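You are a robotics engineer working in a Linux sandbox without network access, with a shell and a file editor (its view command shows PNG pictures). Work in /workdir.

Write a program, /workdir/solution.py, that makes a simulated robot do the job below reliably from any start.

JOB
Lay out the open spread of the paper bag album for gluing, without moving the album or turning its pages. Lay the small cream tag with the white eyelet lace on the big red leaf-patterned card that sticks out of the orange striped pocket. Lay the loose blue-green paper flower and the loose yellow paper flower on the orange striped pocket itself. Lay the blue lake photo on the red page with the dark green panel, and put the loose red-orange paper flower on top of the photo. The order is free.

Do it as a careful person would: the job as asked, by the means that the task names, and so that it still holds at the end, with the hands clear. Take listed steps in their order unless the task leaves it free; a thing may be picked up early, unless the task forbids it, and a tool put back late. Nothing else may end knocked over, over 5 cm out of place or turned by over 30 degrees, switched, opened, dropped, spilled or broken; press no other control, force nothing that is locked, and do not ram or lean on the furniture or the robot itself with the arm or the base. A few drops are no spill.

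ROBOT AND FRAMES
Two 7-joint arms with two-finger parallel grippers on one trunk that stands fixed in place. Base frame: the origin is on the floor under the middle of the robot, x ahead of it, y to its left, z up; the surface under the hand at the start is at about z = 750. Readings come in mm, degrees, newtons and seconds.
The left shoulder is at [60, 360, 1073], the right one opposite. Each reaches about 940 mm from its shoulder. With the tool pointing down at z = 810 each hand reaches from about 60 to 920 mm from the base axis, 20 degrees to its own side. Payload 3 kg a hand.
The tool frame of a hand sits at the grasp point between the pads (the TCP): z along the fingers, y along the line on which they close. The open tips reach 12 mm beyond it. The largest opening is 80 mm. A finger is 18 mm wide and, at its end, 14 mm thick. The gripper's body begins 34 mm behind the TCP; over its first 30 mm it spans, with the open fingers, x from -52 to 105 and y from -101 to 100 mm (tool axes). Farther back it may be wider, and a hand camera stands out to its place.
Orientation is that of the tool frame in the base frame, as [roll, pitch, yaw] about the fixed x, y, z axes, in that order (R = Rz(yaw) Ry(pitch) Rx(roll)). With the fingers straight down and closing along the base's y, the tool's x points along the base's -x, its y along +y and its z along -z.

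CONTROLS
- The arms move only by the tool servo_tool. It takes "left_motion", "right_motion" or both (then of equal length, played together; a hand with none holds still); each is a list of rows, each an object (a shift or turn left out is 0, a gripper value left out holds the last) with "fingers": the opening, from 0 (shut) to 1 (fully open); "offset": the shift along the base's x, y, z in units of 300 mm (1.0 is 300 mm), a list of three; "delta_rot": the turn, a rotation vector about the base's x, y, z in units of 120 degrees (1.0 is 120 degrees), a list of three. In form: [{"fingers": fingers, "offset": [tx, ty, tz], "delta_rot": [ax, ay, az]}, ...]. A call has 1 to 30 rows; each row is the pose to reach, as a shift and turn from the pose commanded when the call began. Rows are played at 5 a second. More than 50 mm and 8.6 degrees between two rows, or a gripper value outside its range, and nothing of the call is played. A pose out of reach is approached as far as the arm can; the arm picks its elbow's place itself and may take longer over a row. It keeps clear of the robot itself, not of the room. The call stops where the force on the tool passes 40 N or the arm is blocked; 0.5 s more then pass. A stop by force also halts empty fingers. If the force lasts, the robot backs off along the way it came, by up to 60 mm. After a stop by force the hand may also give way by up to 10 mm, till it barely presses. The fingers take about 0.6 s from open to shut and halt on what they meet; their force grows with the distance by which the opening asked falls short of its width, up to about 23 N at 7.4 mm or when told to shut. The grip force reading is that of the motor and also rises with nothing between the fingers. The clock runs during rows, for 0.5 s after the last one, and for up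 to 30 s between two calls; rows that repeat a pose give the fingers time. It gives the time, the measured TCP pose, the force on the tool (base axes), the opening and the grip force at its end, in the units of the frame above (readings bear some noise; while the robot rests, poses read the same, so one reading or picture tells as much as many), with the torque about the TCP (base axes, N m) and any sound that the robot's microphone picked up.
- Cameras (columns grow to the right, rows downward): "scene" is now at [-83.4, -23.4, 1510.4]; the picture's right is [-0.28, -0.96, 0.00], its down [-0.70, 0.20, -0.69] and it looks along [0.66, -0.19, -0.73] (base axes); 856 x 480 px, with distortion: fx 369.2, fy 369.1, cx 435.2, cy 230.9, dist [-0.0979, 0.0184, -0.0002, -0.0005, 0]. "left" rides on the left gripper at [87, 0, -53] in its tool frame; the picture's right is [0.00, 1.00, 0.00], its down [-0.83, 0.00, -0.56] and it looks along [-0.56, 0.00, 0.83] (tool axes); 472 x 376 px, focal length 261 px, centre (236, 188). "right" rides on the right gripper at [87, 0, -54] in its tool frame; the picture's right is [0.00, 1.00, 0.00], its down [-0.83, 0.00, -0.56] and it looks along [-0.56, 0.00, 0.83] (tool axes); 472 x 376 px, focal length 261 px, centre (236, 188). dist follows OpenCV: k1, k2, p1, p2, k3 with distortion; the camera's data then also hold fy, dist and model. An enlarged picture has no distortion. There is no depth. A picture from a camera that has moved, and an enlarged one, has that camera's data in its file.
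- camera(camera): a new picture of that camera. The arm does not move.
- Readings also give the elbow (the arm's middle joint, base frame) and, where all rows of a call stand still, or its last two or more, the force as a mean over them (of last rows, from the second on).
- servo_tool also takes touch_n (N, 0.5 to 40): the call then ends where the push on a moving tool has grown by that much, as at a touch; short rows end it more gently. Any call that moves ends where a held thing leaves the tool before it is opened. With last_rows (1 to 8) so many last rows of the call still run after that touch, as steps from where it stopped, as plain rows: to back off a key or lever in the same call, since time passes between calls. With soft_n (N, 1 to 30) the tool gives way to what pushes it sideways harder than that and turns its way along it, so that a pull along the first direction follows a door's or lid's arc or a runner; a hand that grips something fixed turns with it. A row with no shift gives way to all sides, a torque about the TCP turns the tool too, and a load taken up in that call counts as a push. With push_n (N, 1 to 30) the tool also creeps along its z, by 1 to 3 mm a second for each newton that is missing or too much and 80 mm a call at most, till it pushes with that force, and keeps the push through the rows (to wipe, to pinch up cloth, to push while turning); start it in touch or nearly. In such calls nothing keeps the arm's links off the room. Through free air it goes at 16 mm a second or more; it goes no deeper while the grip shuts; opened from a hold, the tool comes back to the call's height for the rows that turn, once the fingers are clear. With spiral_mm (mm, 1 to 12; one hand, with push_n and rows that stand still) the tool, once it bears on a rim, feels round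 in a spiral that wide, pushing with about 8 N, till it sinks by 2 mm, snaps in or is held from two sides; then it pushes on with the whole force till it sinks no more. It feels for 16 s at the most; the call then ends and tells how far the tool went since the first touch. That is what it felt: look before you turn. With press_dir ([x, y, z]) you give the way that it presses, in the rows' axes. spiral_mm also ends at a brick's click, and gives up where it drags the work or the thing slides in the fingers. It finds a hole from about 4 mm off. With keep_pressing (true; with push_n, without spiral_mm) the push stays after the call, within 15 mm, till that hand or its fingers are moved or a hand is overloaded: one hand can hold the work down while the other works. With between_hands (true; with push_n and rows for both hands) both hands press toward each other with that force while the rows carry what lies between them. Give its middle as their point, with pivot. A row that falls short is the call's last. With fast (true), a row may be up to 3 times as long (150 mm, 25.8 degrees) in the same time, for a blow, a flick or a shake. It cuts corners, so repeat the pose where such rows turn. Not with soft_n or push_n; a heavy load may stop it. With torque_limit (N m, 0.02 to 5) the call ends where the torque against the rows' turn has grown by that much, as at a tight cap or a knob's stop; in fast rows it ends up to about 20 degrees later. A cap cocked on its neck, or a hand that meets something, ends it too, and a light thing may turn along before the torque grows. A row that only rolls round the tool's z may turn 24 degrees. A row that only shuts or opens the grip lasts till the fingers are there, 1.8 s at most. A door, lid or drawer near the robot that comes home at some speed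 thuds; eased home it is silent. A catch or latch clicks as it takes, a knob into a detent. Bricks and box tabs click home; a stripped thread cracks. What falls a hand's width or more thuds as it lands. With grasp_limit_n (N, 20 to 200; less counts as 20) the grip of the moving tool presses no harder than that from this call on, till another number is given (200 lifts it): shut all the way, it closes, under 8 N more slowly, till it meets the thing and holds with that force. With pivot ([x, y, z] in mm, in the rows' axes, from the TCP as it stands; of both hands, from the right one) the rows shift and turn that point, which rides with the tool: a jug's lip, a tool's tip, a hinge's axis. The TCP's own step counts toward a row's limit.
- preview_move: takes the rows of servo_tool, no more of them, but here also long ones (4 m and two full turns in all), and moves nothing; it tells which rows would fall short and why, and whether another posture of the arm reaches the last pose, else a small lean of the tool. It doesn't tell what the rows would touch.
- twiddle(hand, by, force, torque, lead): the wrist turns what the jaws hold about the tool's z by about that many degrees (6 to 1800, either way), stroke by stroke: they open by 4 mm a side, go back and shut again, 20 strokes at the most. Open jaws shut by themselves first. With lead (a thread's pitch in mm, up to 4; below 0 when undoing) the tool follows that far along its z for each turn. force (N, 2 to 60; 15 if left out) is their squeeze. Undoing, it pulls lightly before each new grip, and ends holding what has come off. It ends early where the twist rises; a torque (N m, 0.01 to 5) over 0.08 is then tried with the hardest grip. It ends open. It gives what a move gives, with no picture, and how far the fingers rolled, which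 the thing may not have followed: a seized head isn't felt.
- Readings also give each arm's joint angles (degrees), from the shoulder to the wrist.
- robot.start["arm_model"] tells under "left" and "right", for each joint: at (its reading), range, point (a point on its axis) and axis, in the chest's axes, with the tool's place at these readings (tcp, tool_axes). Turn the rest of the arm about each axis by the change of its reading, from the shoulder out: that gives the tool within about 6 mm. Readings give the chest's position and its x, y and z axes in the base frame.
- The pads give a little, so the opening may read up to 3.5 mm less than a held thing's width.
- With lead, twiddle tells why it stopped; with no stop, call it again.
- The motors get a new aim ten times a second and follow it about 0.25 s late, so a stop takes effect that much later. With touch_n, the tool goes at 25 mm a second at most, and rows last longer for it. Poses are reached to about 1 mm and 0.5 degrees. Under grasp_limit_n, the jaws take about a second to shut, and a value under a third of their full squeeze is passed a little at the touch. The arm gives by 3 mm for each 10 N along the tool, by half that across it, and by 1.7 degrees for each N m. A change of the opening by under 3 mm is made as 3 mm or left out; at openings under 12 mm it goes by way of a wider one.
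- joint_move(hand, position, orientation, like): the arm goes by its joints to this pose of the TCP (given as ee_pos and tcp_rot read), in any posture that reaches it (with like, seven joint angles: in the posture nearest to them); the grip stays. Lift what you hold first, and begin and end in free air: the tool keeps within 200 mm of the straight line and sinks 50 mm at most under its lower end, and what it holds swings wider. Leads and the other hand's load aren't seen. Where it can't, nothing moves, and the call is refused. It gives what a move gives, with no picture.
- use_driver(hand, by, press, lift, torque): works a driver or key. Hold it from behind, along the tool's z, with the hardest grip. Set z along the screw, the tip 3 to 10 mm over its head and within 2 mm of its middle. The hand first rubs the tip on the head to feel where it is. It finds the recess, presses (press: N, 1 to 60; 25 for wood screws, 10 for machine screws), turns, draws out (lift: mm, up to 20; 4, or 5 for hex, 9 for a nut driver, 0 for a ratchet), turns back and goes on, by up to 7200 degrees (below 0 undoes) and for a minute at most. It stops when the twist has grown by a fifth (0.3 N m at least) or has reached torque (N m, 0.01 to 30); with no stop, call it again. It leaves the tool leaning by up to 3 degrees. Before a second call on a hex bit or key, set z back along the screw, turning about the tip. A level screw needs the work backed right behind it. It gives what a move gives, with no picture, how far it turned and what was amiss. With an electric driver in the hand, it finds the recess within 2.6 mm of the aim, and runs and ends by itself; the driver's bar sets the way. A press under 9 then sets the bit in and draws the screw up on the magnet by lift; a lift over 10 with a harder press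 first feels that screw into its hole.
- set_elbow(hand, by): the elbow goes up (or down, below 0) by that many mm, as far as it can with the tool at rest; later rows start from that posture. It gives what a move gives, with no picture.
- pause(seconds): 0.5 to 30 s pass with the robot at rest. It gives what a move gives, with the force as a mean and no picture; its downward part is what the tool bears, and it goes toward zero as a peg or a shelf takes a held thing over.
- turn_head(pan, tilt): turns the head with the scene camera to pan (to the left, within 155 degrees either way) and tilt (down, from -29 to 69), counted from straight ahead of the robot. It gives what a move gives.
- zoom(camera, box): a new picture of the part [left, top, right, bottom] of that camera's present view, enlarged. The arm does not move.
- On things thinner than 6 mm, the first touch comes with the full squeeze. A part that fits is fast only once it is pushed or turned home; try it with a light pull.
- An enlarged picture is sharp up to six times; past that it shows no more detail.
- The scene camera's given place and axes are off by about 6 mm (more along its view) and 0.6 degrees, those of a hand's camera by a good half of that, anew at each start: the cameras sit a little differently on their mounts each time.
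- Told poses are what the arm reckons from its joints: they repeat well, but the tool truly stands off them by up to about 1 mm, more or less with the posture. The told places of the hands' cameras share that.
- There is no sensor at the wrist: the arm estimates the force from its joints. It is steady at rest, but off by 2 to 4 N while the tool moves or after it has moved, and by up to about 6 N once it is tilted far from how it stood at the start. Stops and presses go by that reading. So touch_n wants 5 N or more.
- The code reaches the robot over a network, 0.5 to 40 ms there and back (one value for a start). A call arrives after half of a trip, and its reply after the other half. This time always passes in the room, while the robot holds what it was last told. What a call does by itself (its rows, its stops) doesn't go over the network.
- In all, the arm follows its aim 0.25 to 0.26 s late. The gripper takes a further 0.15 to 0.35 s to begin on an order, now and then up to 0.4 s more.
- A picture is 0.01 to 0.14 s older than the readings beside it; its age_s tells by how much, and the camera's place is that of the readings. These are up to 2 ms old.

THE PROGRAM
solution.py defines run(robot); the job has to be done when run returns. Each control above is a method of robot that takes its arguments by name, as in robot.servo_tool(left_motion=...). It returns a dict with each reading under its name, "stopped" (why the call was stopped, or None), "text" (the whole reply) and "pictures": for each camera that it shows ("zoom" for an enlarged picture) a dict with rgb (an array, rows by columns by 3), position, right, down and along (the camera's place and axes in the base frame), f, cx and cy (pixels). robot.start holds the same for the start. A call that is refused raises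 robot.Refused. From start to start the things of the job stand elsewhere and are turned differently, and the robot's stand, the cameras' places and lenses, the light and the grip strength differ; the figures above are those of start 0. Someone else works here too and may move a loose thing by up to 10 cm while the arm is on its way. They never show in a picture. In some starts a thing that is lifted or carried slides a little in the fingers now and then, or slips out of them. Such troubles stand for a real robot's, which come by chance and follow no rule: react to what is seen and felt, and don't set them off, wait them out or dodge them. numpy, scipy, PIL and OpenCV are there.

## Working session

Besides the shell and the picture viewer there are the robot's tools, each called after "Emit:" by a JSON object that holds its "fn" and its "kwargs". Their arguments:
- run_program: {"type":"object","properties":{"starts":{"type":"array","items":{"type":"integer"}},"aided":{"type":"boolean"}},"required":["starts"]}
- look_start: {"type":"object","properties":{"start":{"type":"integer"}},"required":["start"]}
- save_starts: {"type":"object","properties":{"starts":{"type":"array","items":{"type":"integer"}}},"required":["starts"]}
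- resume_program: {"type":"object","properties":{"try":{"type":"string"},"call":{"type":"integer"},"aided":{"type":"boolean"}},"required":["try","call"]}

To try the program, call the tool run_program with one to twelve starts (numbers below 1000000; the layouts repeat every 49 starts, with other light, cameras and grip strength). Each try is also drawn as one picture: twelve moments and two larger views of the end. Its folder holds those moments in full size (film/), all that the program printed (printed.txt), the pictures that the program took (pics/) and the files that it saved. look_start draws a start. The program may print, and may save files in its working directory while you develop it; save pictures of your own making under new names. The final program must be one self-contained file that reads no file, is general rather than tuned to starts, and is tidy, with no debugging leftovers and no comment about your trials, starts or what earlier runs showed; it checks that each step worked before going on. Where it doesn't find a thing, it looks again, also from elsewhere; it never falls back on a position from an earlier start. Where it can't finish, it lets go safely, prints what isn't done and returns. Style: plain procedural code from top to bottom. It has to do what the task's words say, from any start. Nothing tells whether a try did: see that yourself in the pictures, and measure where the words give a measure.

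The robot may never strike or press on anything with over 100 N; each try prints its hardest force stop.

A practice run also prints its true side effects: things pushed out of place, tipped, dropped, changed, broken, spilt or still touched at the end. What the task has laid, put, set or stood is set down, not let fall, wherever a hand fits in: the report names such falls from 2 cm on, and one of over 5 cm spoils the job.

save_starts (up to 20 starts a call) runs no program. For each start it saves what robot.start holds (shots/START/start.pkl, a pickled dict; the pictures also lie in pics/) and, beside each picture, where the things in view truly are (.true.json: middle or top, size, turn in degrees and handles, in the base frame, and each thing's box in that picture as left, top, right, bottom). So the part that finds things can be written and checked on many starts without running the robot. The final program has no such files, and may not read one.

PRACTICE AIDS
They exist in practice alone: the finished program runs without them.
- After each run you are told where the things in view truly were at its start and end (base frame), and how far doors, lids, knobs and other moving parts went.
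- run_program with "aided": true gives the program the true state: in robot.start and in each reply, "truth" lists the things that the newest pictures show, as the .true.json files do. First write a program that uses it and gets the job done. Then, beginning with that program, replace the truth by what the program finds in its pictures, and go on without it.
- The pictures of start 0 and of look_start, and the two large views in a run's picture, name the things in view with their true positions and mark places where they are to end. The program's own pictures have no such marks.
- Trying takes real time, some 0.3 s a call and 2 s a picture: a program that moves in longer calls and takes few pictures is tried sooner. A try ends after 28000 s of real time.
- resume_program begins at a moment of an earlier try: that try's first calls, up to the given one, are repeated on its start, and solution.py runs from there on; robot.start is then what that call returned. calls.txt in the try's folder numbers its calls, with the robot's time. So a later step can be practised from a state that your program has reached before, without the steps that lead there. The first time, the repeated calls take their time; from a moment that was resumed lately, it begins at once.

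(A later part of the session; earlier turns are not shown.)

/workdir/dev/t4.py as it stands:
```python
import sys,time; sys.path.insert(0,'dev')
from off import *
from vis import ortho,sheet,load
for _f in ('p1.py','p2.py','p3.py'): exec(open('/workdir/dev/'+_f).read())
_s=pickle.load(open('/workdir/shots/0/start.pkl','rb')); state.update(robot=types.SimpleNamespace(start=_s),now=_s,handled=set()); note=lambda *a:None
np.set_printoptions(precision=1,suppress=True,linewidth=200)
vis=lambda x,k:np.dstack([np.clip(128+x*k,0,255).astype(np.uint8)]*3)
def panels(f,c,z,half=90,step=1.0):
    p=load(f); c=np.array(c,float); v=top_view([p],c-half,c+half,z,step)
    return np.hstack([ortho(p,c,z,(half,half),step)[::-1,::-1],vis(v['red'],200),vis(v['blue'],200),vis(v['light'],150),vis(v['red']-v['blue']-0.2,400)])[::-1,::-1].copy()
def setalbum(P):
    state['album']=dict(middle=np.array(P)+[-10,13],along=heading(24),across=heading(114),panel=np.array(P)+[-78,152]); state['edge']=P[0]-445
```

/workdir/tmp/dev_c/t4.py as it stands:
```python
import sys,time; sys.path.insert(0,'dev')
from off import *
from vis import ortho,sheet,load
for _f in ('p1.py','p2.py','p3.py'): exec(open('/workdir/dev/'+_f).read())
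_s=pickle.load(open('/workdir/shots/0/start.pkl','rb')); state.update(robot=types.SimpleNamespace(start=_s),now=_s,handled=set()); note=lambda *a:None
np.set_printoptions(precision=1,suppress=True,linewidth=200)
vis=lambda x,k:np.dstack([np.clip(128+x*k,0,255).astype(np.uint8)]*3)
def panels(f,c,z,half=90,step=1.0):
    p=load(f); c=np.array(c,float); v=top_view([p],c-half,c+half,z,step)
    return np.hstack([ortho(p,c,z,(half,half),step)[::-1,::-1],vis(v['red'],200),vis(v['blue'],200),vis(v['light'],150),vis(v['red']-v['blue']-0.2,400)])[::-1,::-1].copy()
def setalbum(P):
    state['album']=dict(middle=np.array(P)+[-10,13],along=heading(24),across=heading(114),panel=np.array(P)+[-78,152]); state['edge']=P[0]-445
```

Emit:
{"fn": "run_program", "kwargs": {"starts": [359,360,362,364,366,367,369,371,373,374,376]}}

```text
start 359: the program ran to its end; ended at 308 s after 175 calls; force stops 0; side effects: none; picture: runs/055_start359/film.png
truly, at the start (base frame, mm): paper flower middle [478.0, -81.0, 752.0], turned -16.0 degrees; striped album page middle [860.0, 17.0, 782.0], turned to -0.0 degrees (shut 0.0, open 180.0); lace tag middle [456.0, -281.0, 751.0], turned -89.0 degrees; floral pull-out card middle [904.0, -62.0, 784.0], turned -66.0 degrees; old lake photo middle [497.0, 515.0, 750.0], turned 40.0 degrees; red album page middle [794.0, 163.0, 766.0], turned to 180.5 degrees (shut 0.0, open 180.0); paper flower middle [571.0, -160.0, 752.0], turned -103.0 degrees; paper flower middle [569.0, -66.0, 752.0], turned 178.0 degrees; journal card middle [785.0, 179.0, 766.0], turned 114.0 degrees; album cover middle [792.0, 163.0, 756.0], turned to 180.5 degrees (shut 0.0, open 180.0); album tie middle [793.0, 281.0, 752.0]; eyelet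 lace middle [459.0, -335.0, 754.0], its own corners [[445.0, -309.0, 759.0], [443.0, -359.0, 754.0], [473.0, -363.0, 755.0], [475.0, -307.0, 757.0]], 72% lying open; album tie middle [812.0, 273.0, 752.0]; chipboard card middle [745.0, 395.0, 750.0], turned -87.0 degrees; album tie middle [809.0, -107.0, 753.0]; album tie middle [828.0, -130.0, 753.0]
truly, at the end (base frame, mm): paper flower middle [847.0, 24.0, 790.0], turned 29.0 degrees; striped album page middle [860.0, 17.0, 782.0], turned to -0.0 degrees (shut 0.0, open 180.0); lace tag middle [877.0, -75.0, 785.0], turned -159.0 degrees; floral pull-out card middle [903.0, -61.0, 784.0], turned -66.0 degrees; old lake photo middle [789.0, 156.0, 769.0], turned -67.0 degrees; red album page middle [793.0, 163.0, 766.0], turned to 180.5 degrees (shut 0.0, open 180.0); paper flower middle [801.0, 4.0, 790.0], turned -98.0 degrees; paper flower middle [789.0, 157.0, 772.0], turned -144.0 degrees; colored pencil middle [535.0, 784.0, 753.0], turned -117.0 degrees; chipboard offcut middle [542.0, -798.0, 752.0], turned -42.0 degrees; chipboard offcut middle [540.0, -800.0, 750.0], turned -78.0 degrees; embosser crank middle [747.0, -690.0, 867.0], turned to 0.0 degrees (shut 0.0, open 1800.0); chipboard offcut middle [552.0, -808.0, 751.0], turned -112.0 degrees; rubber stamp middle [725.0, -425.0, 764.0], turned -84.0 degrees; chipboard tag middle [735.0, 530.0, 750.0], turned -2.0 degrees; colored pencil middle [548.0, 851.0, 753.0], turned -103.0 degrees
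truly, parts that move: striped album page turns from 0 (shut) to 180 (open) degrees: -0 at the start, -0 to -0 on the way, -0 at the end; red album page turns from 0 (shut) to 180 (open) degrees: 180.5 at the start, 180.5 to 180.5 on the way, 180.5 at the end; album cover turns from 0 (shut) to 180 (open) degrees: 180.5 at the start, 180.5 to 180.5 on the way, 180.5 at the end; embosser crank turns from 0 (shut) to 1800 (open) degrees: 0 at the start, 0 to 0 on the way, 0 at the end; olive album page turns from 0 (shut) to 180 (open) degrees: -0 at the start, -0 to -0 on the way, -0 at the end; brown album page turns from 0 (shut) to 180 (open) degrees: -0 at the start, -0 to -0 on the way, -0 at the end
All five things lie in their places.

start 360: the program ran to its end; ended at 313 s after 174 calls; force stops 1, the hardest at 40 N; side effects: none; picture: runs/055_start360/film.png
truly, at the start (base frame, mm): paper flower middle [448.0, 184.0, 752.0], turned -150.0 degrees; striped album page middle [810.0, -33.0, 782.0], turned to -0.0 degrees (shut 0.0, open 180.0); lace tag middle [566.0, -312.0, 751.0], turned -143.0 degrees; floral pull-out card middle [854.0, -111.0, 784.0], turned -66.0 degrees; old lake photo middle [447.0, 438.0, 750.0], turned 106.0 degrees; red album page middle [744.0, 113.0, 766.0], turned to 180.5 degrees (shut 0.0, open 180.0); paper flower middle [408.0, -312.0, 752.0], turned -28.0 degrees; paper flower middle [490.0, -136.0, 752.0], turned 50.0 degrees; eyelet lace middle [524.0, -346.0, 754.0], its own corners [[537.0, -319.0, 759.0], [495.0, -347.0, 754.0], [509.0, -373.0, 755.0], [556.0, -342.0, 757.0]], 72% lying open; journal card middle [735.0, 130.0, 766.0], turned 114.0 degrees; album cover middle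 [742.0, 113.0, 756.0], turned to 180.5 degrees (shut 0.0, open 180.0); album tie middle [743.0, 231.0, 752.0]; album tie middle [759.0, -157.0, 753.0]; chipboard card middle [695.0, 345.0, 750.0], turned -87.0 degrees; album tie middle [762.0, 224.0, 752.0]; album tie middle [778.0, -180.0, 753.0]
truly, at the end (base frame, mm): paper flower middle [825.0, -10.0, 790.0], turned -180.0 degrees; striped album page middle [810.0, -33.0, 782.0], turned to -0.0 degrees (shut 0.0, open 180.0); lace tag middle [839.0, -103.0, 786.0], turned -162.0 degrees; floral pull-out card middle [854.0, -111.0, 784.0], turned -66.0 degrees; old lake photo middle [734.0, 107.0, 769.0], turned 113.0 degrees; red album page middle [744.0, 113.0, 766.0], turned to 180.5 degrees (shut 0.0, open 180.0); paper flower middle [776.0, -32.0, 790.0], turned -11.0 degrees; paper flower middle [731.0, 106.0, 772.0], turned 98.0 degrees; colored pencil middle [485.0, 734.0, 753.0], turned -117.0 degrees; rubber stamp middle [675.0, -475.0, 764.0], turned -84.0 degrees; colored pencil middle [498.0, 801.0, 753.0], turned -103.0 degrees; embosser crank middle [698.0, -740.0, 867.0], turned to 0.0 degrees (shut 0.0, open 1800.0); torn blotted tag middle [678.0, 615.0, 750.0], turned -76.0 degrees; chipboard tag middle [685.0, 480.0, 750.0], turned -2.0 degrees; colored pencil middle [505.0, 845.0, 753.0], turned -97.0 degrees; chipboard offcut middle [492.0, -848.0, 752.0], turned -42.0 degrees
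truly, parts that move: striped album page turns from 0 (shut) to 180 (open) degrees: -0 at the start, -0 to -0 on the way, -0 at the end; red album page turns from 0 (shut) to 180 (open) degrees: 180.5 at the start, 180.5 to 180.5 on the way, 180.5 at the end; album cover turns from 0 (shut) to 180 (open) degrees: 180.5 at the start, 180 to 180.5 on the way, 180.5 at the end; embosser crank turns from 0 (shut) to 1800 (open) degrees: 0 at the start, 0 to 0 on the way, 0 at the end; olive album page turns from 0 (shut) to 180 (open) degrees: -0 at the start, -0 to -0 on the way, -0 at the end; brown album page turns from 0 (shut) to 180 (open) degrees: -0 at the start, -0 to -0 on the way, -0 at the end
photo: stopped in row 6 (left hand): the force on the tool passed its limit at 40 N (the readings are from after the stop); the commanded pose is now the measured one
All five things lie in their places.

start 362: the program ran to its end; ended at 289 s after 160 calls; force stops 0; side effects: none; picture: runs/055_start362/film.png
truly, at the start (base frame, mm): paper flower middle [429.0, 90.0, 752.0], turned -77.0 degrees; striped album page middle [760.0, -33.0, 782.0], turned to -0.0 degrees (shut 0.0, open 180.0); lace tag middle [501.0, -78.0, 751.0], turned -7.0 degrees; floral pull-out card middle [804.0, -111.0, 784.0], turned -66.0 degrees; old lake photo middle [510.0, 152.0, 750.0], turned -85.0 degrees; red album page middle [694.0, 113.0, 766.0], turned to 180.5 degrees (shut 0.0, open 180.0); paper flower middle [383.0, -77.0, 752.0], turned -136.0 degrees; paper flower middle [488.0, -142.0, 752.0], turned 30.0 degrees; album tie middle [709.0, -157.0, 753.0]; album tie middle [728.0, -180.0, 753.0]; eyelet lace middle [555.0, -82.0, 754.0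], its own corners [[527.0, -92.0, 759.0], [577.0, -101.0, 754.0], [584.0, -72.0, 755.0], [529.0, -62.0, 757.0]], 72% lying open; chipboard card middle [645.0, 345.0, 750.0], turned -87.0 degrees; grid craft mat middle [759.0, -179.0, 751.0], turned -90.0 degrees; album tie middle [693.0, 231.0, 752.0]; rubber stamp middle [625.0, -475.0, 764.0], turned -84.0 degrees; album tie middle [712.0, 224.0, 752.0]
truly, at the end (base frame, mm): paper flower middle [776.0, -13.0, 790.0], turned -102.0 degrees; striped album page middle [760.0, -33.0, 782.0], turned to -0.0 degrees (shut 0.0, open 180.0); lace tag middle [789.0, -104.0, 785.0], turned -160.0 degrees; floral pull-out card middle [803.0, -111.0, 784.0], turned -66.0 degrees; old lake photo middle [685.0, 108.0, 769.0], turned -67.0 degrees; red album page middle [694.0, 113.0, 766.0], turned to 180.5 degrees (shut 0.0, open 180.0); paper flower middle [728.0, -34.0, 790.0], turned -153.0 degrees; paper flower middle [685.0, 107.0, 772.0], turned 39.0 degrees; colored pencil middle [435.0, 734.0, 753.0], turned -117.0 degrees; rubber stamp middle [625.0, -475.0, 764.0], turned -84.0 degrees; embosser crank middle [648.0, -740.0, 867.0], turned to 0.0 degrees (shut 0.0, open 1800.0); torn blotted tag middle [628.0, 615.0, 750.0], turned -76.0 degrees; chipboard tag middle [635.0, 480.0, 750.0], turned -2.0 degrees; colored pencil middle [448.0, 801.0, 753.0], turned -103.0 degrees; rubber stamp middle [685.0, -472.0, 764.0], turned -95.0 degrees; colored pencil middle [455.0, 845.0, 753.0], turned -97.0 degrees
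truly, parts that move: striped album page turns from 0 (shut) to 180 (open) degrees: -0 at the start, -0 to -0 on the way, -0 at the end; red album page turns from 0 (shut) to 180 (open) degrees: 180.5 at the start, 180.5 to 180.5 on the way, 180.5 at the end; olive album page turns from 0 (shut) to 180 (open) degrees: -0 at the start, -0 to -0 on the way, -0 at the end; embosser crank turns from 0 (shut) to 1800 (open) degrees: 0 at the start, 0 to 0 on the way, 0 at the end; album cover turns from 0 (shut) to 180 (open) degrees: 180.5 at the start, 179.7 to 180.5 on the way, 180.5 at the end; brown album page turns from 0 (shut) to 180 (open) degrees: -0 at the start, -0 to -0 on the way, -0 at the end
All five things lie in their places.

start 364: the program ran to its end; ended at 257 s after 144 calls; force stops 0; side effects: none; picture: runs/055_start364/film.png
truly, at the start (base frame, mm): paper flower middle [455.0, -116.0, 752.0], turned 56.0 degrees; striped album page middle [810.0, -33.0, 782.0], turned to -0.0 degrees (shut 0.0, open 180.0); lace tag middle [468.0, -409.0, 751.0], turned 158.0 degrees; floral pull-out card middle [854.0, -112.0, 784.0], turned -66.0 degrees; old lake photo middle [452.0, 216.0, 750.0], turned 149.0 degrees; red album page middle [744.0, 113.0, 766.0], turned to 180.5 degrees (shut 0.0, open 180.0); paper flower middle [397.0, 6.0, 752.0], turned 53.0 degrees; paper flower middle [536.0, 31.0, 752.0], turned 79.0 degrees; journal card middle [735.0, 129.0, 766.0], turned 114.0 degrees; album cover middle [742.0, 113.0, 756.0], turned to 180.5 degrees (shut 0.0, open 180.0); album tie middle [743.0, 231.0, 752.0]; album tie middle [762.0, 223.0, 752.0]; chipboard card middle [695.0, 345.0, 750.0], turned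 -87.0 degrees; eyelet lace middle [417.0, -391.0, 754.0], its own corners [[447.0, -388.0, 759.0], [401.0, -366.0, 754.0], [386.0, -392.0, 755.0], [437.0, -416.0, 757.0]], 72% lying open; chipboard card middle [790.0, 350.0, 750.0], turned -94.0 degrees; olive album page middle [807.0, -33.0, 773.0], turned to -0.0 degrees (shut 0.0, open 180.0)
truly, at the end (base frame, mm): paper flower middle [823.0, -15.0, 790.0], turned 49.0 degrees; striped album page middle [810.0, -33.0, 782.0], turned to -0.0 degrees (shut 0.0, open 180.0); lace tag middle [838.0, -105.0, 786.0], turned -162.0 degrees; floral pull-out card middle [854.0, -111.0, 784.0], turned -66.0 degrees; old lake photo middle [737.0, 103.0, 769.0], turned 114.0 degrees; red album page middle [743.0, 113.0, 766.0], turned to 180.5 degrees (shut 0.0, open 180.0); paper flower middle [777.0, -35.0, 790.0], turned 30.0 degrees; paper flower middle [737.0, 102.0, 772.0], turned 112.0 degrees; colored pencil middle [485.0, 734.0, 753.0], turned -117.0 degrees; rubber stamp middle [675.0, -475.0, 764.0], turned -84.0 degrees; colored pencil middle [498.0, 801.0, 753.0], turned -103.0 degrees; embosser crank middle [697.0, -740.0, 867.0], turned to 0.0 degrees (shut 0.0, open 1800.0); torn blotted tag middle [678.0, 615.0, 750.0], turned -76.0 degrees; chipboard tag middle [685.0, 480.0, 750.0], turned -2.0 degrees; colored pencil middle [506.0, 844.0, 753.0], turned -97.0 degrees; chipboard offcut middle [492.0, -848.0, 752.0], turned -42.0 degrees
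truly, parts that move: striped album page turns from 0 (shut) to 180 (open) degrees: -0 at the start, -0 to -0 on the way, -0 at the end; red album page turns from 0 (shut) to 180 (open) degrees: 180.5 at the start, 180.5 to 180.5 on the way, 180.5 at the end; album cover turns from 0 (shut) to 180 (open) degrees: 180.5 at the start, 180.3 to 180.5 on the way, 180.5 at the end; olive album page turns from 0 (shut) to 180 (open) degrees: -0 at the start, -0 to -0 on the way, -0 at the end; embosser crank turns from 0 (shut) to 1800 (open) degrees: 0 at the start, 0 to 0 on the way, 0 at the end; brown album page turns from 0 (shut) to 180 (open) degrees: -0 at the start, -0 to -0 on the way, -0 at the end
All five things lie in their places.

start 366: the program ran to its end; ended at 306 s after 171 calls; force stops 0; side effects: none; picture: runs/055_start366/film.png
truly, at the start (base frame, mm): paper flower middle [522.0, 198.0, 752.0], turned -84.0 degrees; striped album page middle [810.0, -33.0, 782.0], turned to -0.0 degrees (shut 0.0, open 180.0); lace tag middle [570.0, -181.0, 751.0], turned -82.0 degrees; floral pull-out card middle [854.0, -111.0, 784.0], turned -66.0 degrees; old lake photo middle [440.0, 445.0, 750.0], turned 12.0 degrees; red album page middle [744.0, 113.0, 766.0], turned to 180.5 degrees (shut 0.0, open 180.0); paper flower middle [601.0, -295.0, 752.0], turned 160.0 degrees; paper flower middle [383.0, -4.0, 752.0], turned -82.0 degrees; eyelet lace middle [579.0, -234.0, 754.0], its own corners [[562.0, -210.0, 759.0], [566.0, -260.0, 754.0], [596.0, -261.0, 755.0], [592.0, -205.0, 757.0]], 71% lying open; chipboard card middle [695.0, 345.0, 750.0], turned -87.0 degrees; album tie middle [759.0, -157.0, 753.0]; rubber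 stamp middle [675.0, -475.0, 764.0], turned -84.0 degrees; album tie middle [778.0, -180.0, 753.0]; album tie middle [743.0, 231.0, 752.0]; grid craft mat middle [809.0, -179.0, 751.0], turned -90.0 degrees; rubber stamp middle [735.0, -472.0, 764.0], turned -95.0 degrees
truly, at the end (base frame, mm): paper flower middle [827.0, -12.0, 790.0], turned -110.0 degrees; striped album page middle [810.0, -33.0, 782.0], turned to -0.0 degrees (shut 0.0, open 180.0); lace tag middle [840.0, -102.0, 786.0], turned -163.0 degrees; floral pull-out card middle [854.0, -111.0, 784.0], turned -66.0 degrees; old lake photo middle [736.0, 106.0, 769.0], turned -66.0 degrees; red album page middle [744.0, 113.0, 766.0], turned to 180.5 degrees (shut 0.0, open 180.0); paper flower middle [780.0, -33.0, 790.0], turned -137.0 degrees; paper flower middle [732.0, 106.0, 772.0], turned -46.0 degrees; colored pencil middle [485.0, 734.0, 753.0], turned -117.0 degrees; rubber stamp middle [675.0, -475.0, 764.0], turned -84.0 degrees; colored pencil middle [498.0, 801.0, 753.0], turned -103.0 degrees; embosser crank middle [698.0, -740.0, 867.0], turned to 0.0 degrees (shut 0.0, open 1800.0); torn blotted tag middle [678.0, 615.0, 750.0], turned -76.0 degrees; chipboard tag middle [685.0, 480.0, 750.0], turned -2.0 degrees; chipboard offcut middle [492.0, -848.0, 752.0], turned -42.0 degrees; colored pencil middle [505.0, 845.0, 753.0], turned -97.0 degrees
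truly, parts that move: striped album page turns from 0 (shut) to 180 (open) degrees: -0 at the start, -0 to -0 on the way, -0 at the end; red album page turns from 0 (shut) to 180 (open) degrees: 180.5 at the start, 180.5 to 180.5 on the way, 180.5 at the end; embosser crank turns from 0 (shut) to 1800 (open) degrees: 0 at the start, 0 to 0 on the way, 0 at the end; album cover turns from 0 (shut) to 180 (open) degrees: 180.5 at the start, 179.7 to 180.5 on the way, 180.5 at the end; olive album page turns from 0 (shut) to 180 (open) degrees: -0 at the start, -0 to -0 on the way, -0 at the end; brown album page turns from 0 (shut) to 180 (open) degrees: -0 at the start, -0 to -0 on the way, -0 at the end
All five things lie in their places.

start 367: the program ran to its end; ended at 303 s after 170 calls; force stops 0; side effects: none; picture: runs/055_start367/film.png
truly, at the start (base frame, mm): paper flower middle [596.0, 145.0, 752.0], turned -94.0 degrees; striped album page middle [810.0, -83.0, 782.0], turned to -0.0 degrees (shut 0.0, open 180.0); lace tag middle [392.0, -371.0, 751.0], turned -87.0 degrees; floral pull-out card middle [854.0, -162.0, 784.0], turned -66.0 degrees; old lake photo middle [455.0, 222.0, 750.0], turned 25.0 degrees; red album page middle [744.0, 63.0, 766.0], turned to 180.5 degrees (shut 0.0, open 180.0); paper flower middle [479.0, 9.0, 752.0], turned -61.0 degrees; paper flower middle [420.0, 15.0, 752.0], turned 116.0 degrees; album tie middle [743.0, 181.0, 752.0]; chipboard card middle [695.0, 295.0, 750.0], turned -87.0 degrees; journal card middle [735.0, 79.0, 766.0], turned 114.0 degrees; album tie middle [762.0, 173.0, 752.0]; eyelet lace middle [397.0, -425.0, 754.0], its own corners [[382.0, -399.0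, 759.0], [382.0, -450.0, 754.0], [411.0, -452.0, 755.0], [412.0, -396.0, 757.0]], 72% lying open; album cover middle [742.0, 63.0, 756.0], turned to 180.5 degrees (shut 0.0, open 180.0); album tie middle [759.0, -207.0, 753.0]; album tie middle [778.0, -230.0, 753.0]
truly, at the end (base frame, mm): paper flower middle [829.0, -62.0, 790.0], turned -130.0 degrees; striped album page middle [810.0, -83.0, 782.0], turned to -0.0 degrees (shut 0.0, open 180.0); lace tag middle [845.0, -152.0, 786.0], turned -165.0 degrees; floral pull-out card middle [853.0, -161.0, 784.0], turned -66.0 degrees; old lake photo middle [737.0, 59.0, 769.0], turned -67.0 degrees; red album page middle [744.0, 63.0, 766.0], turned to 180.5 degrees (shut 0.0, open 180.0); paper flower middle [781.0, -82.0, 790.0], turned -82.0 degrees; paper flower middle [737.0, 58.0, 772.0], turned 116.0 degrees; colored pencil middle [485.0, 684.0, 753.0], turned -117.0 degrees; colored pencil middle [498.0, 751.0, 753.0], turned -103.0 degrees; rubber stamp middle [675.0, -525.0, 764.0], turned -84.0 degrees; colored pencil middle [506.0, 794.0, 753.0], turned -97.0 degrees; torn blotted tag middle [678.0, 565.0, 750.0], turned -76.0 degrees; chipboard tag middle [685.0, 430.0, 750.0], turned -2.0 degrees; embosser crank middle [697.0, -790.0, 867.0], turned to 0.0 degrees (shut 0.0, open 1800.0); rubber stamp middle [735.0, -522.0, 764.0], turned -95.0 degrees
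truly, parts that move: striped album page turns from 0 (shut) to 180 (open) degrees: -0 at the start, -0 to -0 on the way, -0 at the end; red album page turns from 0 (shut) to 180 (open) degrees: 180.5 at the start, 180.5 to 180.5 on the way, 180.5 at the end; album cover turns from 0 (shut) to 180 (open) degrees: 180.5 at the start, 179.9 to 180.5 on the way, 180.5 at the end; olive album page turns from 0 (shut) to 180 (open) degrees: -0 at the start, -0 to -0 on the way, -0 at the end; embosser crank turns from 0 (shut) to 1800 (open) degrees: 0 at the start, 0 to 0 on the way, 0 at the end; brown album page turns from 0 (shut) to 180 (open) degrees: -0 at the start, -0 to -0 on the way, -0 at the end
All five things lie in their places.

start 369: the program ran to its end; ended at 276 s after 154 calls; force stops 0; side effects: none; picture: runs/055_start369/film.png
truly, at the start (base frame, mm): paper flower middle [451.0, 153.0, 752.0], turned 33.0 degrees; striped album page middle [810.0, -33.0, 782.0], turned to -0.0 degrees (shut 0.0, open 180.0); lace tag middle [451.0, -347.0, 751.0], turned -5.0 degrees; floral pull-out card middle [854.0, -112.0, 784.0], turned -66.0 degrees; old lake photo middle [505.0, 59.0, 750.0], turned 95.0 degrees; red album page middle [744.0, 113.0, 766.0], turned to 180.5 degrees (shut 0.0, open 180.0); paper flower middle [550.0, -68.0, 752.0], turned -171.0 degrees; paper flower middle [452.0, -83.0, 752.0], turned 76.0 degrees; eyelet lace middle [505.0, -349.0, 754.0], its own corners [[477.0, -361.0, 759.0], [528.0, -368.0, 754.0], [534.0, -338.0, 755.0], [479.0, -331.0, 757.0]], 72% lying open; journal card middle [735.0, 129.0, 766.0], turned 114.0 degrees; rubber stamp middle [675.0, -475.0, 764.0], turned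 -84.0 degrees; album tie middle [743.0, 231.0, 752.0]; album cover middle [742.0, 113.0, 756.0], turned to 180.5 degrees (shut 0.0, open 180.0); album tie middle [762.0, 223.0, 752.0]; rubber stamp middle [735.0, -472.0, 764.0], turned -95.0 degrees; chipboard card middle [695.0, 345.0, 750.0], turned -87.0 degrees
truly, at the end (base frame, mm): paper flower middle [828.0, -11.0, 790.0], turned 5.0 degrees; striped album page middle [810.0, -33.0, 782.0], turned to -0.0 degrees (shut 0.0, open 180.0); lace tag middle [836.0, -87.0, 786.0], turned -144.0 degrees; floral pull-out card middle [854.0, -111.0, 784.0], turned -66.0 degrees; old lake photo middle [736.0, 112.0, 769.0], turned 114.0 degrees; red album page middle [744.0, 113.0, 766.0], turned to 180.5 degrees (shut 0.0, open 180.0); paper flower middle [784.0, -31.0, 790.0], turned -177.0 degrees; paper flower middle [739.0, 116.0, 772.0], turned 123.0 degrees; colored pencil middle [485.0, 734.0, 753.0], turned -117.0 degrees; rubber stamp middle [675.0, -475.0, 764.0], turned -84.0 degrees; colored pencil middle [498.0, 801.0, 753.0], turned -103.0 degrees; embosser crank middle [697.0, -740.0, 867.0], turned to 0.0 degrees (shut 0.0, open 1800.0); torn blotted tag middle [678.0, 615.0, 750.0], turned -76.0 degrees; chipboard tag middle [685.0, 480.0, 750.0], turned -2.0 degrees; chipboard offcut middle [492.0, -848.0, 752.0], turned -42.0 degrees; colored pencil middle [506.0, 844.0, 753.0], turned -97.0 degrees
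truly, parts that move: striped album page turns from 0 (shut) to 180 (open) degrees: -0 at the start, -0 to -0 on the way, -0 at the end; red album page turns from 0 (shut) to 180 (open) degrees: 180.5 at the start, 180.5 to 180.5 on the way, 180.5 at the end; album cover turns from 0 (shut) to 180 (open) degrees: 180.5 at the start, 179.5 to 180.5 on the way, 180.5 at the end; embosser crank turns from 0 (shut) to 1800 (open) degrees: 0 at the start, 0 to 0 on the way, 0 at the end; olive album page turns from 0 (shut) to 180 (open) degrees: -0 at the start, -0 to -0 on the way, -0 at the end; brown album page turns from 0 (shut) to 180 (open) degrees: -0 at the start, -0 to -0 on the way, -0 at the end
All five things lie in their places.

start 371: the program ran to its end; ended at 362 s after 187 calls; force stops 0; side effects: none; picture: runs/055_start371/film.png
truly, at the start (base frame, mm): paper flower middle [429.0, 107.0, 752.0], turned 89.0 degrees; striped album page middle [860.0, -33.0, 782.0], turned to -0.0 degrees (shut 0.0, open 180.0); lace tag middle [634.0, -148.0, 751.0], turned -172.0 degrees; floral pull-out card middle [904.0, -111.0, 784.0], turned -66.0 degrees; old lake photo middle [598.0, 410.0, 750.0], turned -54.0 degrees; red album page middle [794.0, 113.0, 766.0], turned to 180.5 degrees (shut 0.0, open 180.0); paper flower middle [494.0, -37.0, 752.0], turned -53.0 degrees; paper flower middle [650.0, -281.0, 752.0], turned -178.0 degrees; eyelet lace middle [581.0, -157.0, 754.0], its own corners [[605.0, -140.0, 759.0], [555.0, -144.0, 754.0], [554.0, -174.0, 755.0], [610.0, -170.0, 757.0]], 72% lying open; album tie middle [809.0, -157.0, 753.0]; album tie middle [828.0, -180.0, 753.0]; grid craft mat middle [859.0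, -179.0, 751.0], turned -90.0 degrees; chipboard card middle [745.0, 345.0, 750.0], turned -87.0 degrees; olive album page middle [857.0, -33.0, 773.0], turned to -0.0 degrees (shut 0.0, open 180.0); brown album page middle [858.0, -33.0, 764.0], turned to -0.0 degrees (shut 0.0, open 180.0); paper bag album middle [856.0, -30.0, 767.0], turned -66.0 degrees
truly, at the end (base frame, mm): paper flower middle [853.0, -25.0, 790.0], turned 60.0 degrees; striped album page middle [860.0, -33.0, 782.0], turned to -0.0 degrees (shut 0.0, open 180.0); lace tag middle [882.0, -122.0, 785.0], turned -164.0 degrees; floral pull-out card middle [903.0, -111.0, 784.0], turned -66.0 degrees; old lake photo middle [788.0, 106.0, 769.0], turned -67.0 degrees; red album page middle [794.0, 113.0, 766.0], turned to 180.5 degrees (shut 0.0, open 180.0); paper flower middle [808.0, -45.0, 790.0], turned -49.0 degrees; paper flower middle [793.0, 106.0, 772.0], turned -152.0 degrees; colored pencil middle [535.0, 734.0, 753.0], turned -117.0 degrees; colored pencil middle [548.0, 801.0, 753.0], turned -103.0 degrees; rubber stamp middle [725.0, -475.0, 764.0], turned -84.0 degrees; embosser crank middle [748.0, -740.0, 867.0], turned to 0.0 degrees (shut 0.0, open 1800.0); torn blotted tag middle [728.0, 615.0, 750.0], turned -76.0 degrees; chipboard offcut middle [542.0, -848.0, 752.0], turned -42.0 degrees; colored pencil middle [555.0, 845.0, 753.0], turned -97.0 degrees; chipboard offcut middle [540.0, -850.0, 750.0], turned -78.0 degrees
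truly, parts that move: striped album page turns from 0 (shut) to 180 (open) degrees: -0 at the start, -0 to -0 on the way, -0 at the end; red album page turns from 0 (shut) to 180 (open) degrees: 180.5 at the start, 180.5 to 180.5 on the way, 180.5 at the end; olive album page turns from 0 (shut) to 180 (open) degrees: -0 at the start, -0 to -0 on the way, -0 at the end; brown album page turns from 0 (shut) to 180 (open) degrees: -0 at the start, -0 to -0 on the way, -0 at the end; embosser crank turns from 0 (shut) to 1800 (open) degrees: 0 at the start, 0 to 0 on the way, 0 at the end; album cover turns from 0 (shut) to 180 (open) degrees: 180.5 at the start, 180 to 180.5 on the way, 180.5 at the end; hole punch lever turns from 0 (shut) to 22 (open) degrees: -0 at the start, -0 to -0 on the way, -0 at the end
photo: it slipped out of the fingers
All five things lie in their places.

start 373: the program ran to its end; ended at 329 s after 179 calls; force stops 0; side effects: none; picture: runs/055_start373/film.png
truly, at the start (base frame, mm): paper flower middle [565.0, 276.0, 752.0], turned -165.0 degrees; striped album page middle [810.0, -33.0, 782.0], turned to -0.0 degrees (shut 0.0, open 180.0); lace tag middle [549.0, -153.0, 751.0], turned -120.0 degrees; floral pull-out card middle [854.0, -112.0, 784.0], turned -66.0 degrees; old lake photo middle [472.0, 390.0, 750.0], turned -60.0 degrees; red album page middle [744.0, 113.0, 766.0], turned to 180.5 degrees (shut 0.0, open 180.0); paper flower middle [403.0, -99.0, 752.0], turned 124.0 degrees; paper flower middle [429.0, -26.0, 752.0], turned 48.0 degrees; eyelet lace middle [524.0, -201.0, 754.0], its own corners [[525.0, -171.0, 759.0], [498.0, -213.0, 754.0], [521.0, -232.0, 755.0], [552.0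, -185.0, 757.0]], 72% lying open; chipboard card middle [695.0, 345.0, 750.0], turned -87.0 degrees; chipboard tag middle [685.0, 480.0, 750.0], turned -2.0 degrees; album tie middle [743.0, 231.0, 752.0]; album tie middle [759.0, -157.0, 753.0]; album tie middle [762.0, 223.0, 752.0]; chipboard card middle [790.0, 350.0, 750.0], turned -94.0 degrees; album tie middle [778.0, -180.0, 753.0]
truly, at the end (base frame, mm): paper flower middle [825.0, -12.0, 790.0], turned -141.0 degrees; striped album page middle [810.0, -33.0, 782.0], turned to -0.0 degrees (shut 0.0, open 180.0); lace tag middle [842.0, -103.0, 785.0], turned -161.0 degrees; floral pull-out card middle [854.0, -111.0, 784.0], turned -66.0 degrees; old lake photo middle [734.0, 105.0, 769.0], turned -67.0 degrees; red album page middle [743.0, 113.0, 766.0], turned to 180.5 degrees (shut 0.0, open 180.0); paper flower middle [776.0, -34.0, 790.0], turned 86.0 degrees; paper flower middle [732.0, 104.0, 772.0], turned 71.0 degrees; colored pencil middle [485.0, 734.0, 753.0], turned -117.0 degrees; rubber stamp middle [675.0, -475.0, 764.0], turned -84.0 degrees; colored pencil middle [498.0, 801.0, 753.0], turned -103.0 degrees; embosser crank middle [697.0, -740.0, 867.0], turned to 0.0 degrees (shut 0.0, open 1800.0); torn blotted tag middle [678.0, 615.0, 750.0], turned -76.0 degrees; chipboard tag middle [685.0, 480.0, 750.0], turned -2.0 degrees; colored pencil middle [506.0, 844.0, 753.0], turned -97.0 degrees; chipboard offcut middle [492.0, -848.0, 752.0], turned -42.0 degrees
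truly, parts that move: striped album page turns from 0 (shut) to 180 (open) degrees: -0 at the start, -0 to -0 on the way, -0 at the end; red album page turns from 0 (shut) to 180 (open) degrees: 180.5 at the start, 180.5 to 180.5 on the way, 180.5 at the end; olive album page turns from 0 (shut) to 180 (open) degrees: -0 at the start, -0 to -0 on the way, -0 at the end; brown album page turns from 0 (shut) to 180 (open) degrees: -0 at the start, -0 to -0 on the way, -0 at the end; embosser crank turns from 0 (shut) to 1800 (open) degrees: 0 at the start, 0 to 0 on the way, 0 at the end; album cover turns from 0 (shut) to 180 (open) degrees: 180.5 at the start, 179.5 to 180.5 on the way, 180.5 at the end
photo: it slipped out of the fingers
All five things lie in their places.

start 374: the program ran to its end; ended at 320 s after 181 calls; force stops 0; side effects: none; picture: runs/055_start374/film.png
truly, at the start (base frame, mm): paper flower middle [526.0, -97.0, 752.0], turned -79.0 degrees; striped album page middle [860.0, -33.0, 782.0], turned to -0.0 degrees (shut 0.0, open 180.0); lace tag middle [604.0, -59.0, 751.0], turned -23.0 degrees; floral pull-out card middle [904.0, -111.0, 784.0], turned -66.0 degrees; old lake photo middle [530.0, 373.0, 750.0], turned 144.0 degrees; red album page middle [794.0, 113.0, 766.0], turned to 180.5 degrees (shut 0.0, open 180.0); paper flower middle [444.0, -41.0, 752.0], turned -141.0 degrees; paper flower middle [465.0, 134.0, 752.0], turned -32.0 degrees; eyelet lace middle [655.0, -78.0, 754.0], its own corners [[625.0, -81.0, 759.0], [670.0, -104.0, 754.0], [686.0, -78.0, 755.0], [636.0, -53.0, 757.0]], 72% lying open; album tie middle [809.0, -157.0, 753.0]; album tie middle [828.0, -180.0, 753.0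]; rubber stamp middle [725.0, -475.0, 764.0], turned -84.0 degrees; chipboard card middle [745.0, 345.0, 750.0], turned -87.0 degrees; grid craft mat middle [859.0, -179.0, 751.0], turned -90.0 degrees; album tie middle [793.0, 231.0, 752.0]; rubber stamp middle [785.0, -472.0, 764.0], turned -95.0 degrees
truly, at the end (base frame, mm): paper flower middle [848.0, -23.0, 790.0], turned -85.0 degrees; striped album page middle [860.0, -33.0, 782.0], turned to -0.0 degrees (shut 0.0, open 180.0); lace tag middle [871.0, -108.0, 786.0], turned -159.0 degrees; floral pull-out card middle [903.0, -111.0, 784.0], turned -66.0 degrees; old lake photo middle [784.0, 107.0, 769.0], turned 114.0 degrees; red album page middle [794.0, 113.0, 766.0], turned to 180.5 degrees (shut 0.0, open 180.0); paper flower middle [800.0, -44.0, 790.0], turned -157.0 degrees; paper flower middle [782.0, 105.0, 772.0], turned 3.0 degrees; colored pencil middle [535.0, 734.0, 753.0], turned -117.0 degrees; colored pencil middle [548.0, 801.0, 753.0], turned -103.0 degrees; rubber stamp middle [725.0, -475.0, 764.0], turned -84.0 degrees; embosser crank middle [748.0, -740.0, 867.0], turned to 0.0 degrees (shut 0.0, open 1800.0); torn blotted tag middle [728.0, 615.0, 750.0], turned -76.0 degrees; chipboard offcut middle [542.0, -848.0, 752.0], turned -42.0 degrees; colored pencil middle [555.0, 845.0, 753.0], turned -97.0 degrees; chipboard offcut middle [540.0, -850.0, 750.0], turned -78.0 degrees
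truly, parts that move: striped album page turns from 0 (shut) to 180 (open) degrees: -0 at the start, -0 to -0 on the way, -0 at the end; red album page turns from 0 (shut) to 180 (open) degrees: 180.5 at the start, 180.5 to 180.5 on the way, 180.5 at the end; embosser crank turns from 0 (shut) to 1800 (open) degrees: 0 at the start, 0 to 0 on the way, 0 at the end; album cover turns from 0 (shut) to 180 (open) degrees: 180.5 at the start, 180 to 180.5 on the way, 180.5 at the end; olive album page turns from 0 (shut) to 180 (open) degrees: -0 at the start, -0 to -0 on the way, -0 at the end; brown album page turns from 0 (shut) to 180 (open) degrees: -0 at the start, -0 to -0 on the way, -0 at the end
All five things lie in their places.

start 376: the program ran to its end; ended at 261 s after 150 calls; force stops 0; side effects: none; picture: runs/055_start376/film.png
truly, at the start (base frame, mm): paper flower middle [421.0, 23.0, 752.0], turned 169.0 degrees; striped album page middle [760.0, -33.0, 782.0], turned to -0.0 degrees (shut 0.0, open 180.0); lace tag middle [398.0, -98.0, 751.0], turned -93.0 degrees; floral pull-out card middle [804.0, -111.0, 784.0], turned -66.0 degrees; old lake photo middle [469.0, 145.0, 750.0], turned -175.0 degrees; red album page middle [694.0, 113.0, 766.0], turned to 180.5 degrees (shut 0.0, open 180.0); paper flower middle [342.0, -99.0, 752.0], turned 38.0 degrees; paper flower middle [509.0, -283.0, 752.0], turned -179.0 degrees; album tie middle [693.0, 231.0, 752.0]; journal card middle [685.0, 130.0, 766.0], turned 114.0 degrees; album tie middle [712.0, 224.0, 752.0]; album cover middle [692.0, 113.0, 756.0], turned to 180.5 degrees (shut 0.0, open 180.0); chipboard card middle [645.0, 345.0, 750.0], turned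 -87.0 degrees; chipboard card middle [740.0, 350.0, 750.0], turned -94.0 degrees; rubber stamp middle [625.0, -475.0, 764.0], turned -84.0 degrees; rubber stamp middle [685.0, -472.0, 764.0], turned -95.0 degrees
truly, at the end (base frame, mm): paper flower middle [774.0, -11.0, 790.0], turned 175.0 degrees; striped album page middle [760.0, -33.0, 782.0], turned to -0.0 degrees (shut 0.0, open 180.0); lace tag middle [790.0, -106.0, 786.0], turned -168.0 degrees; floral pull-out card middle [803.0, -111.0, 784.0], turned -66.0 degrees; old lake photo middle [686.0, 107.0, 769.0], turned 114.0 degrees; red album page middle [693.0, 113.0, 766.0], turned to 180.5 degrees (shut 0.0, open 180.0); paper flower middle [729.0, -31.0, 790.0], turned 66.0 degrees; paper flower middle [686.0, 108.0, 772.0], turned -152.0 degrees; colored pencil middle [435.0, 734.0, 753.0], turned -117.0 degrees; rubber stamp middle [625.0, -475.0, 764.0], turned -84.0 degrees; embosser crank middle [648.0, -740.0, 867.0], turned to 0.0 degrees (shut 0.0, open 1800.0); torn blotted tag middle [628.0, 615.0, 750.0], turned -76.0 degrees; chipboard tag middle [635.0, 480.0, 750.0], turned -2.0 degrees; colored pencil middle [448.0, 801.0, 753.0], turned -103.0 degrees; rubber stamp middle [685.0, -472.0, 764.0], turned -95.0 degrees; colored pencil middle [455.0, 845.0, 753.0], turned -97.0 degrees
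truly, parts that move: striped album page turns from 0 (shut) to 180 (open) degrees: -0 at the start, -0 to -0 on the way, -0 at the end; red album page turns from 0 (shut) to 180 (open) degrees: 180.5 at the start, 180.5 to 180.5 on the way, 180.5 at the end; album cover turns from 0 (shut) to 180 (open) degrees: 180.5 at the start, 179.9 to 180.5 on the way, 180.5 at the end; embosser crank turns from 0 (shut) to 1800 (open) degrees: 0 at the start, 0 to 0 on the way, 0 at the end; olive album page turns from 0 (shut) to 180 (open) degrees: -0 at the start, -0 to -0 on the way, -0 at the end; brown album page turns from 0 (shut) to 180 (open) degrees: -0 at the start, -0 to -0 on the way, -0 at the end
All five things lie in their places.
```

```bash
cd /workdir && cmp solution.py tmp/final_d.py && echo same; wc -l solution.py; cat tmp/e2.txt | head -5; cat tmp/end2.py; ls | head -50; ls tries 2>/dev/null | tail -15
```

```text
same
1102 solution.py
{228:((810,-83),(842,-157),(829,-60),(781,-81),(735,58),(737,58)),
243:((860,-33),(872,-117),(852,-19),(801,-42),(784,103),(778,101)),
250:((760,-33),(791,-102),(777,-12),(733,-32),(690,110),(692,111)),
258:((810,-33),(838,-100),(821,-9),(772,-30),(736,106),(733,107)),
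265:((860,-33),(875,-116),(847,-23),(800,-44),(786,110),(781,112)),
exec(open('/workdir/dev/t4.py').read())
import glob,sys
E=eval(open(sys.argv[1]).read())
ims=[]
for s,(P,t,b,y,ph,r) in E.items():
    setalbum(P)
    print(s,'inset tag %.0f blue %.0f yellow %.0f photo %.0f | flowers apart %.0f, red off photo middle %.0f'%(inset(t,CARD),inset(b,POCKET),inset(y,POCKET),inset(ph,PAGE),apart(b,y),apart(r,ph)))
    f=sorted(glob.glob(f'runs/*_start{s}/pics/*zoom.png'))[-1]
    ims.append(ortho(load(f),np.array(P)+[-15.,35],780,(170,250),1.0).copy())
sheet(ims,4,"tmp/s.png",400)
dev
pics
runs
shots
solution.py
start0
tmp
```

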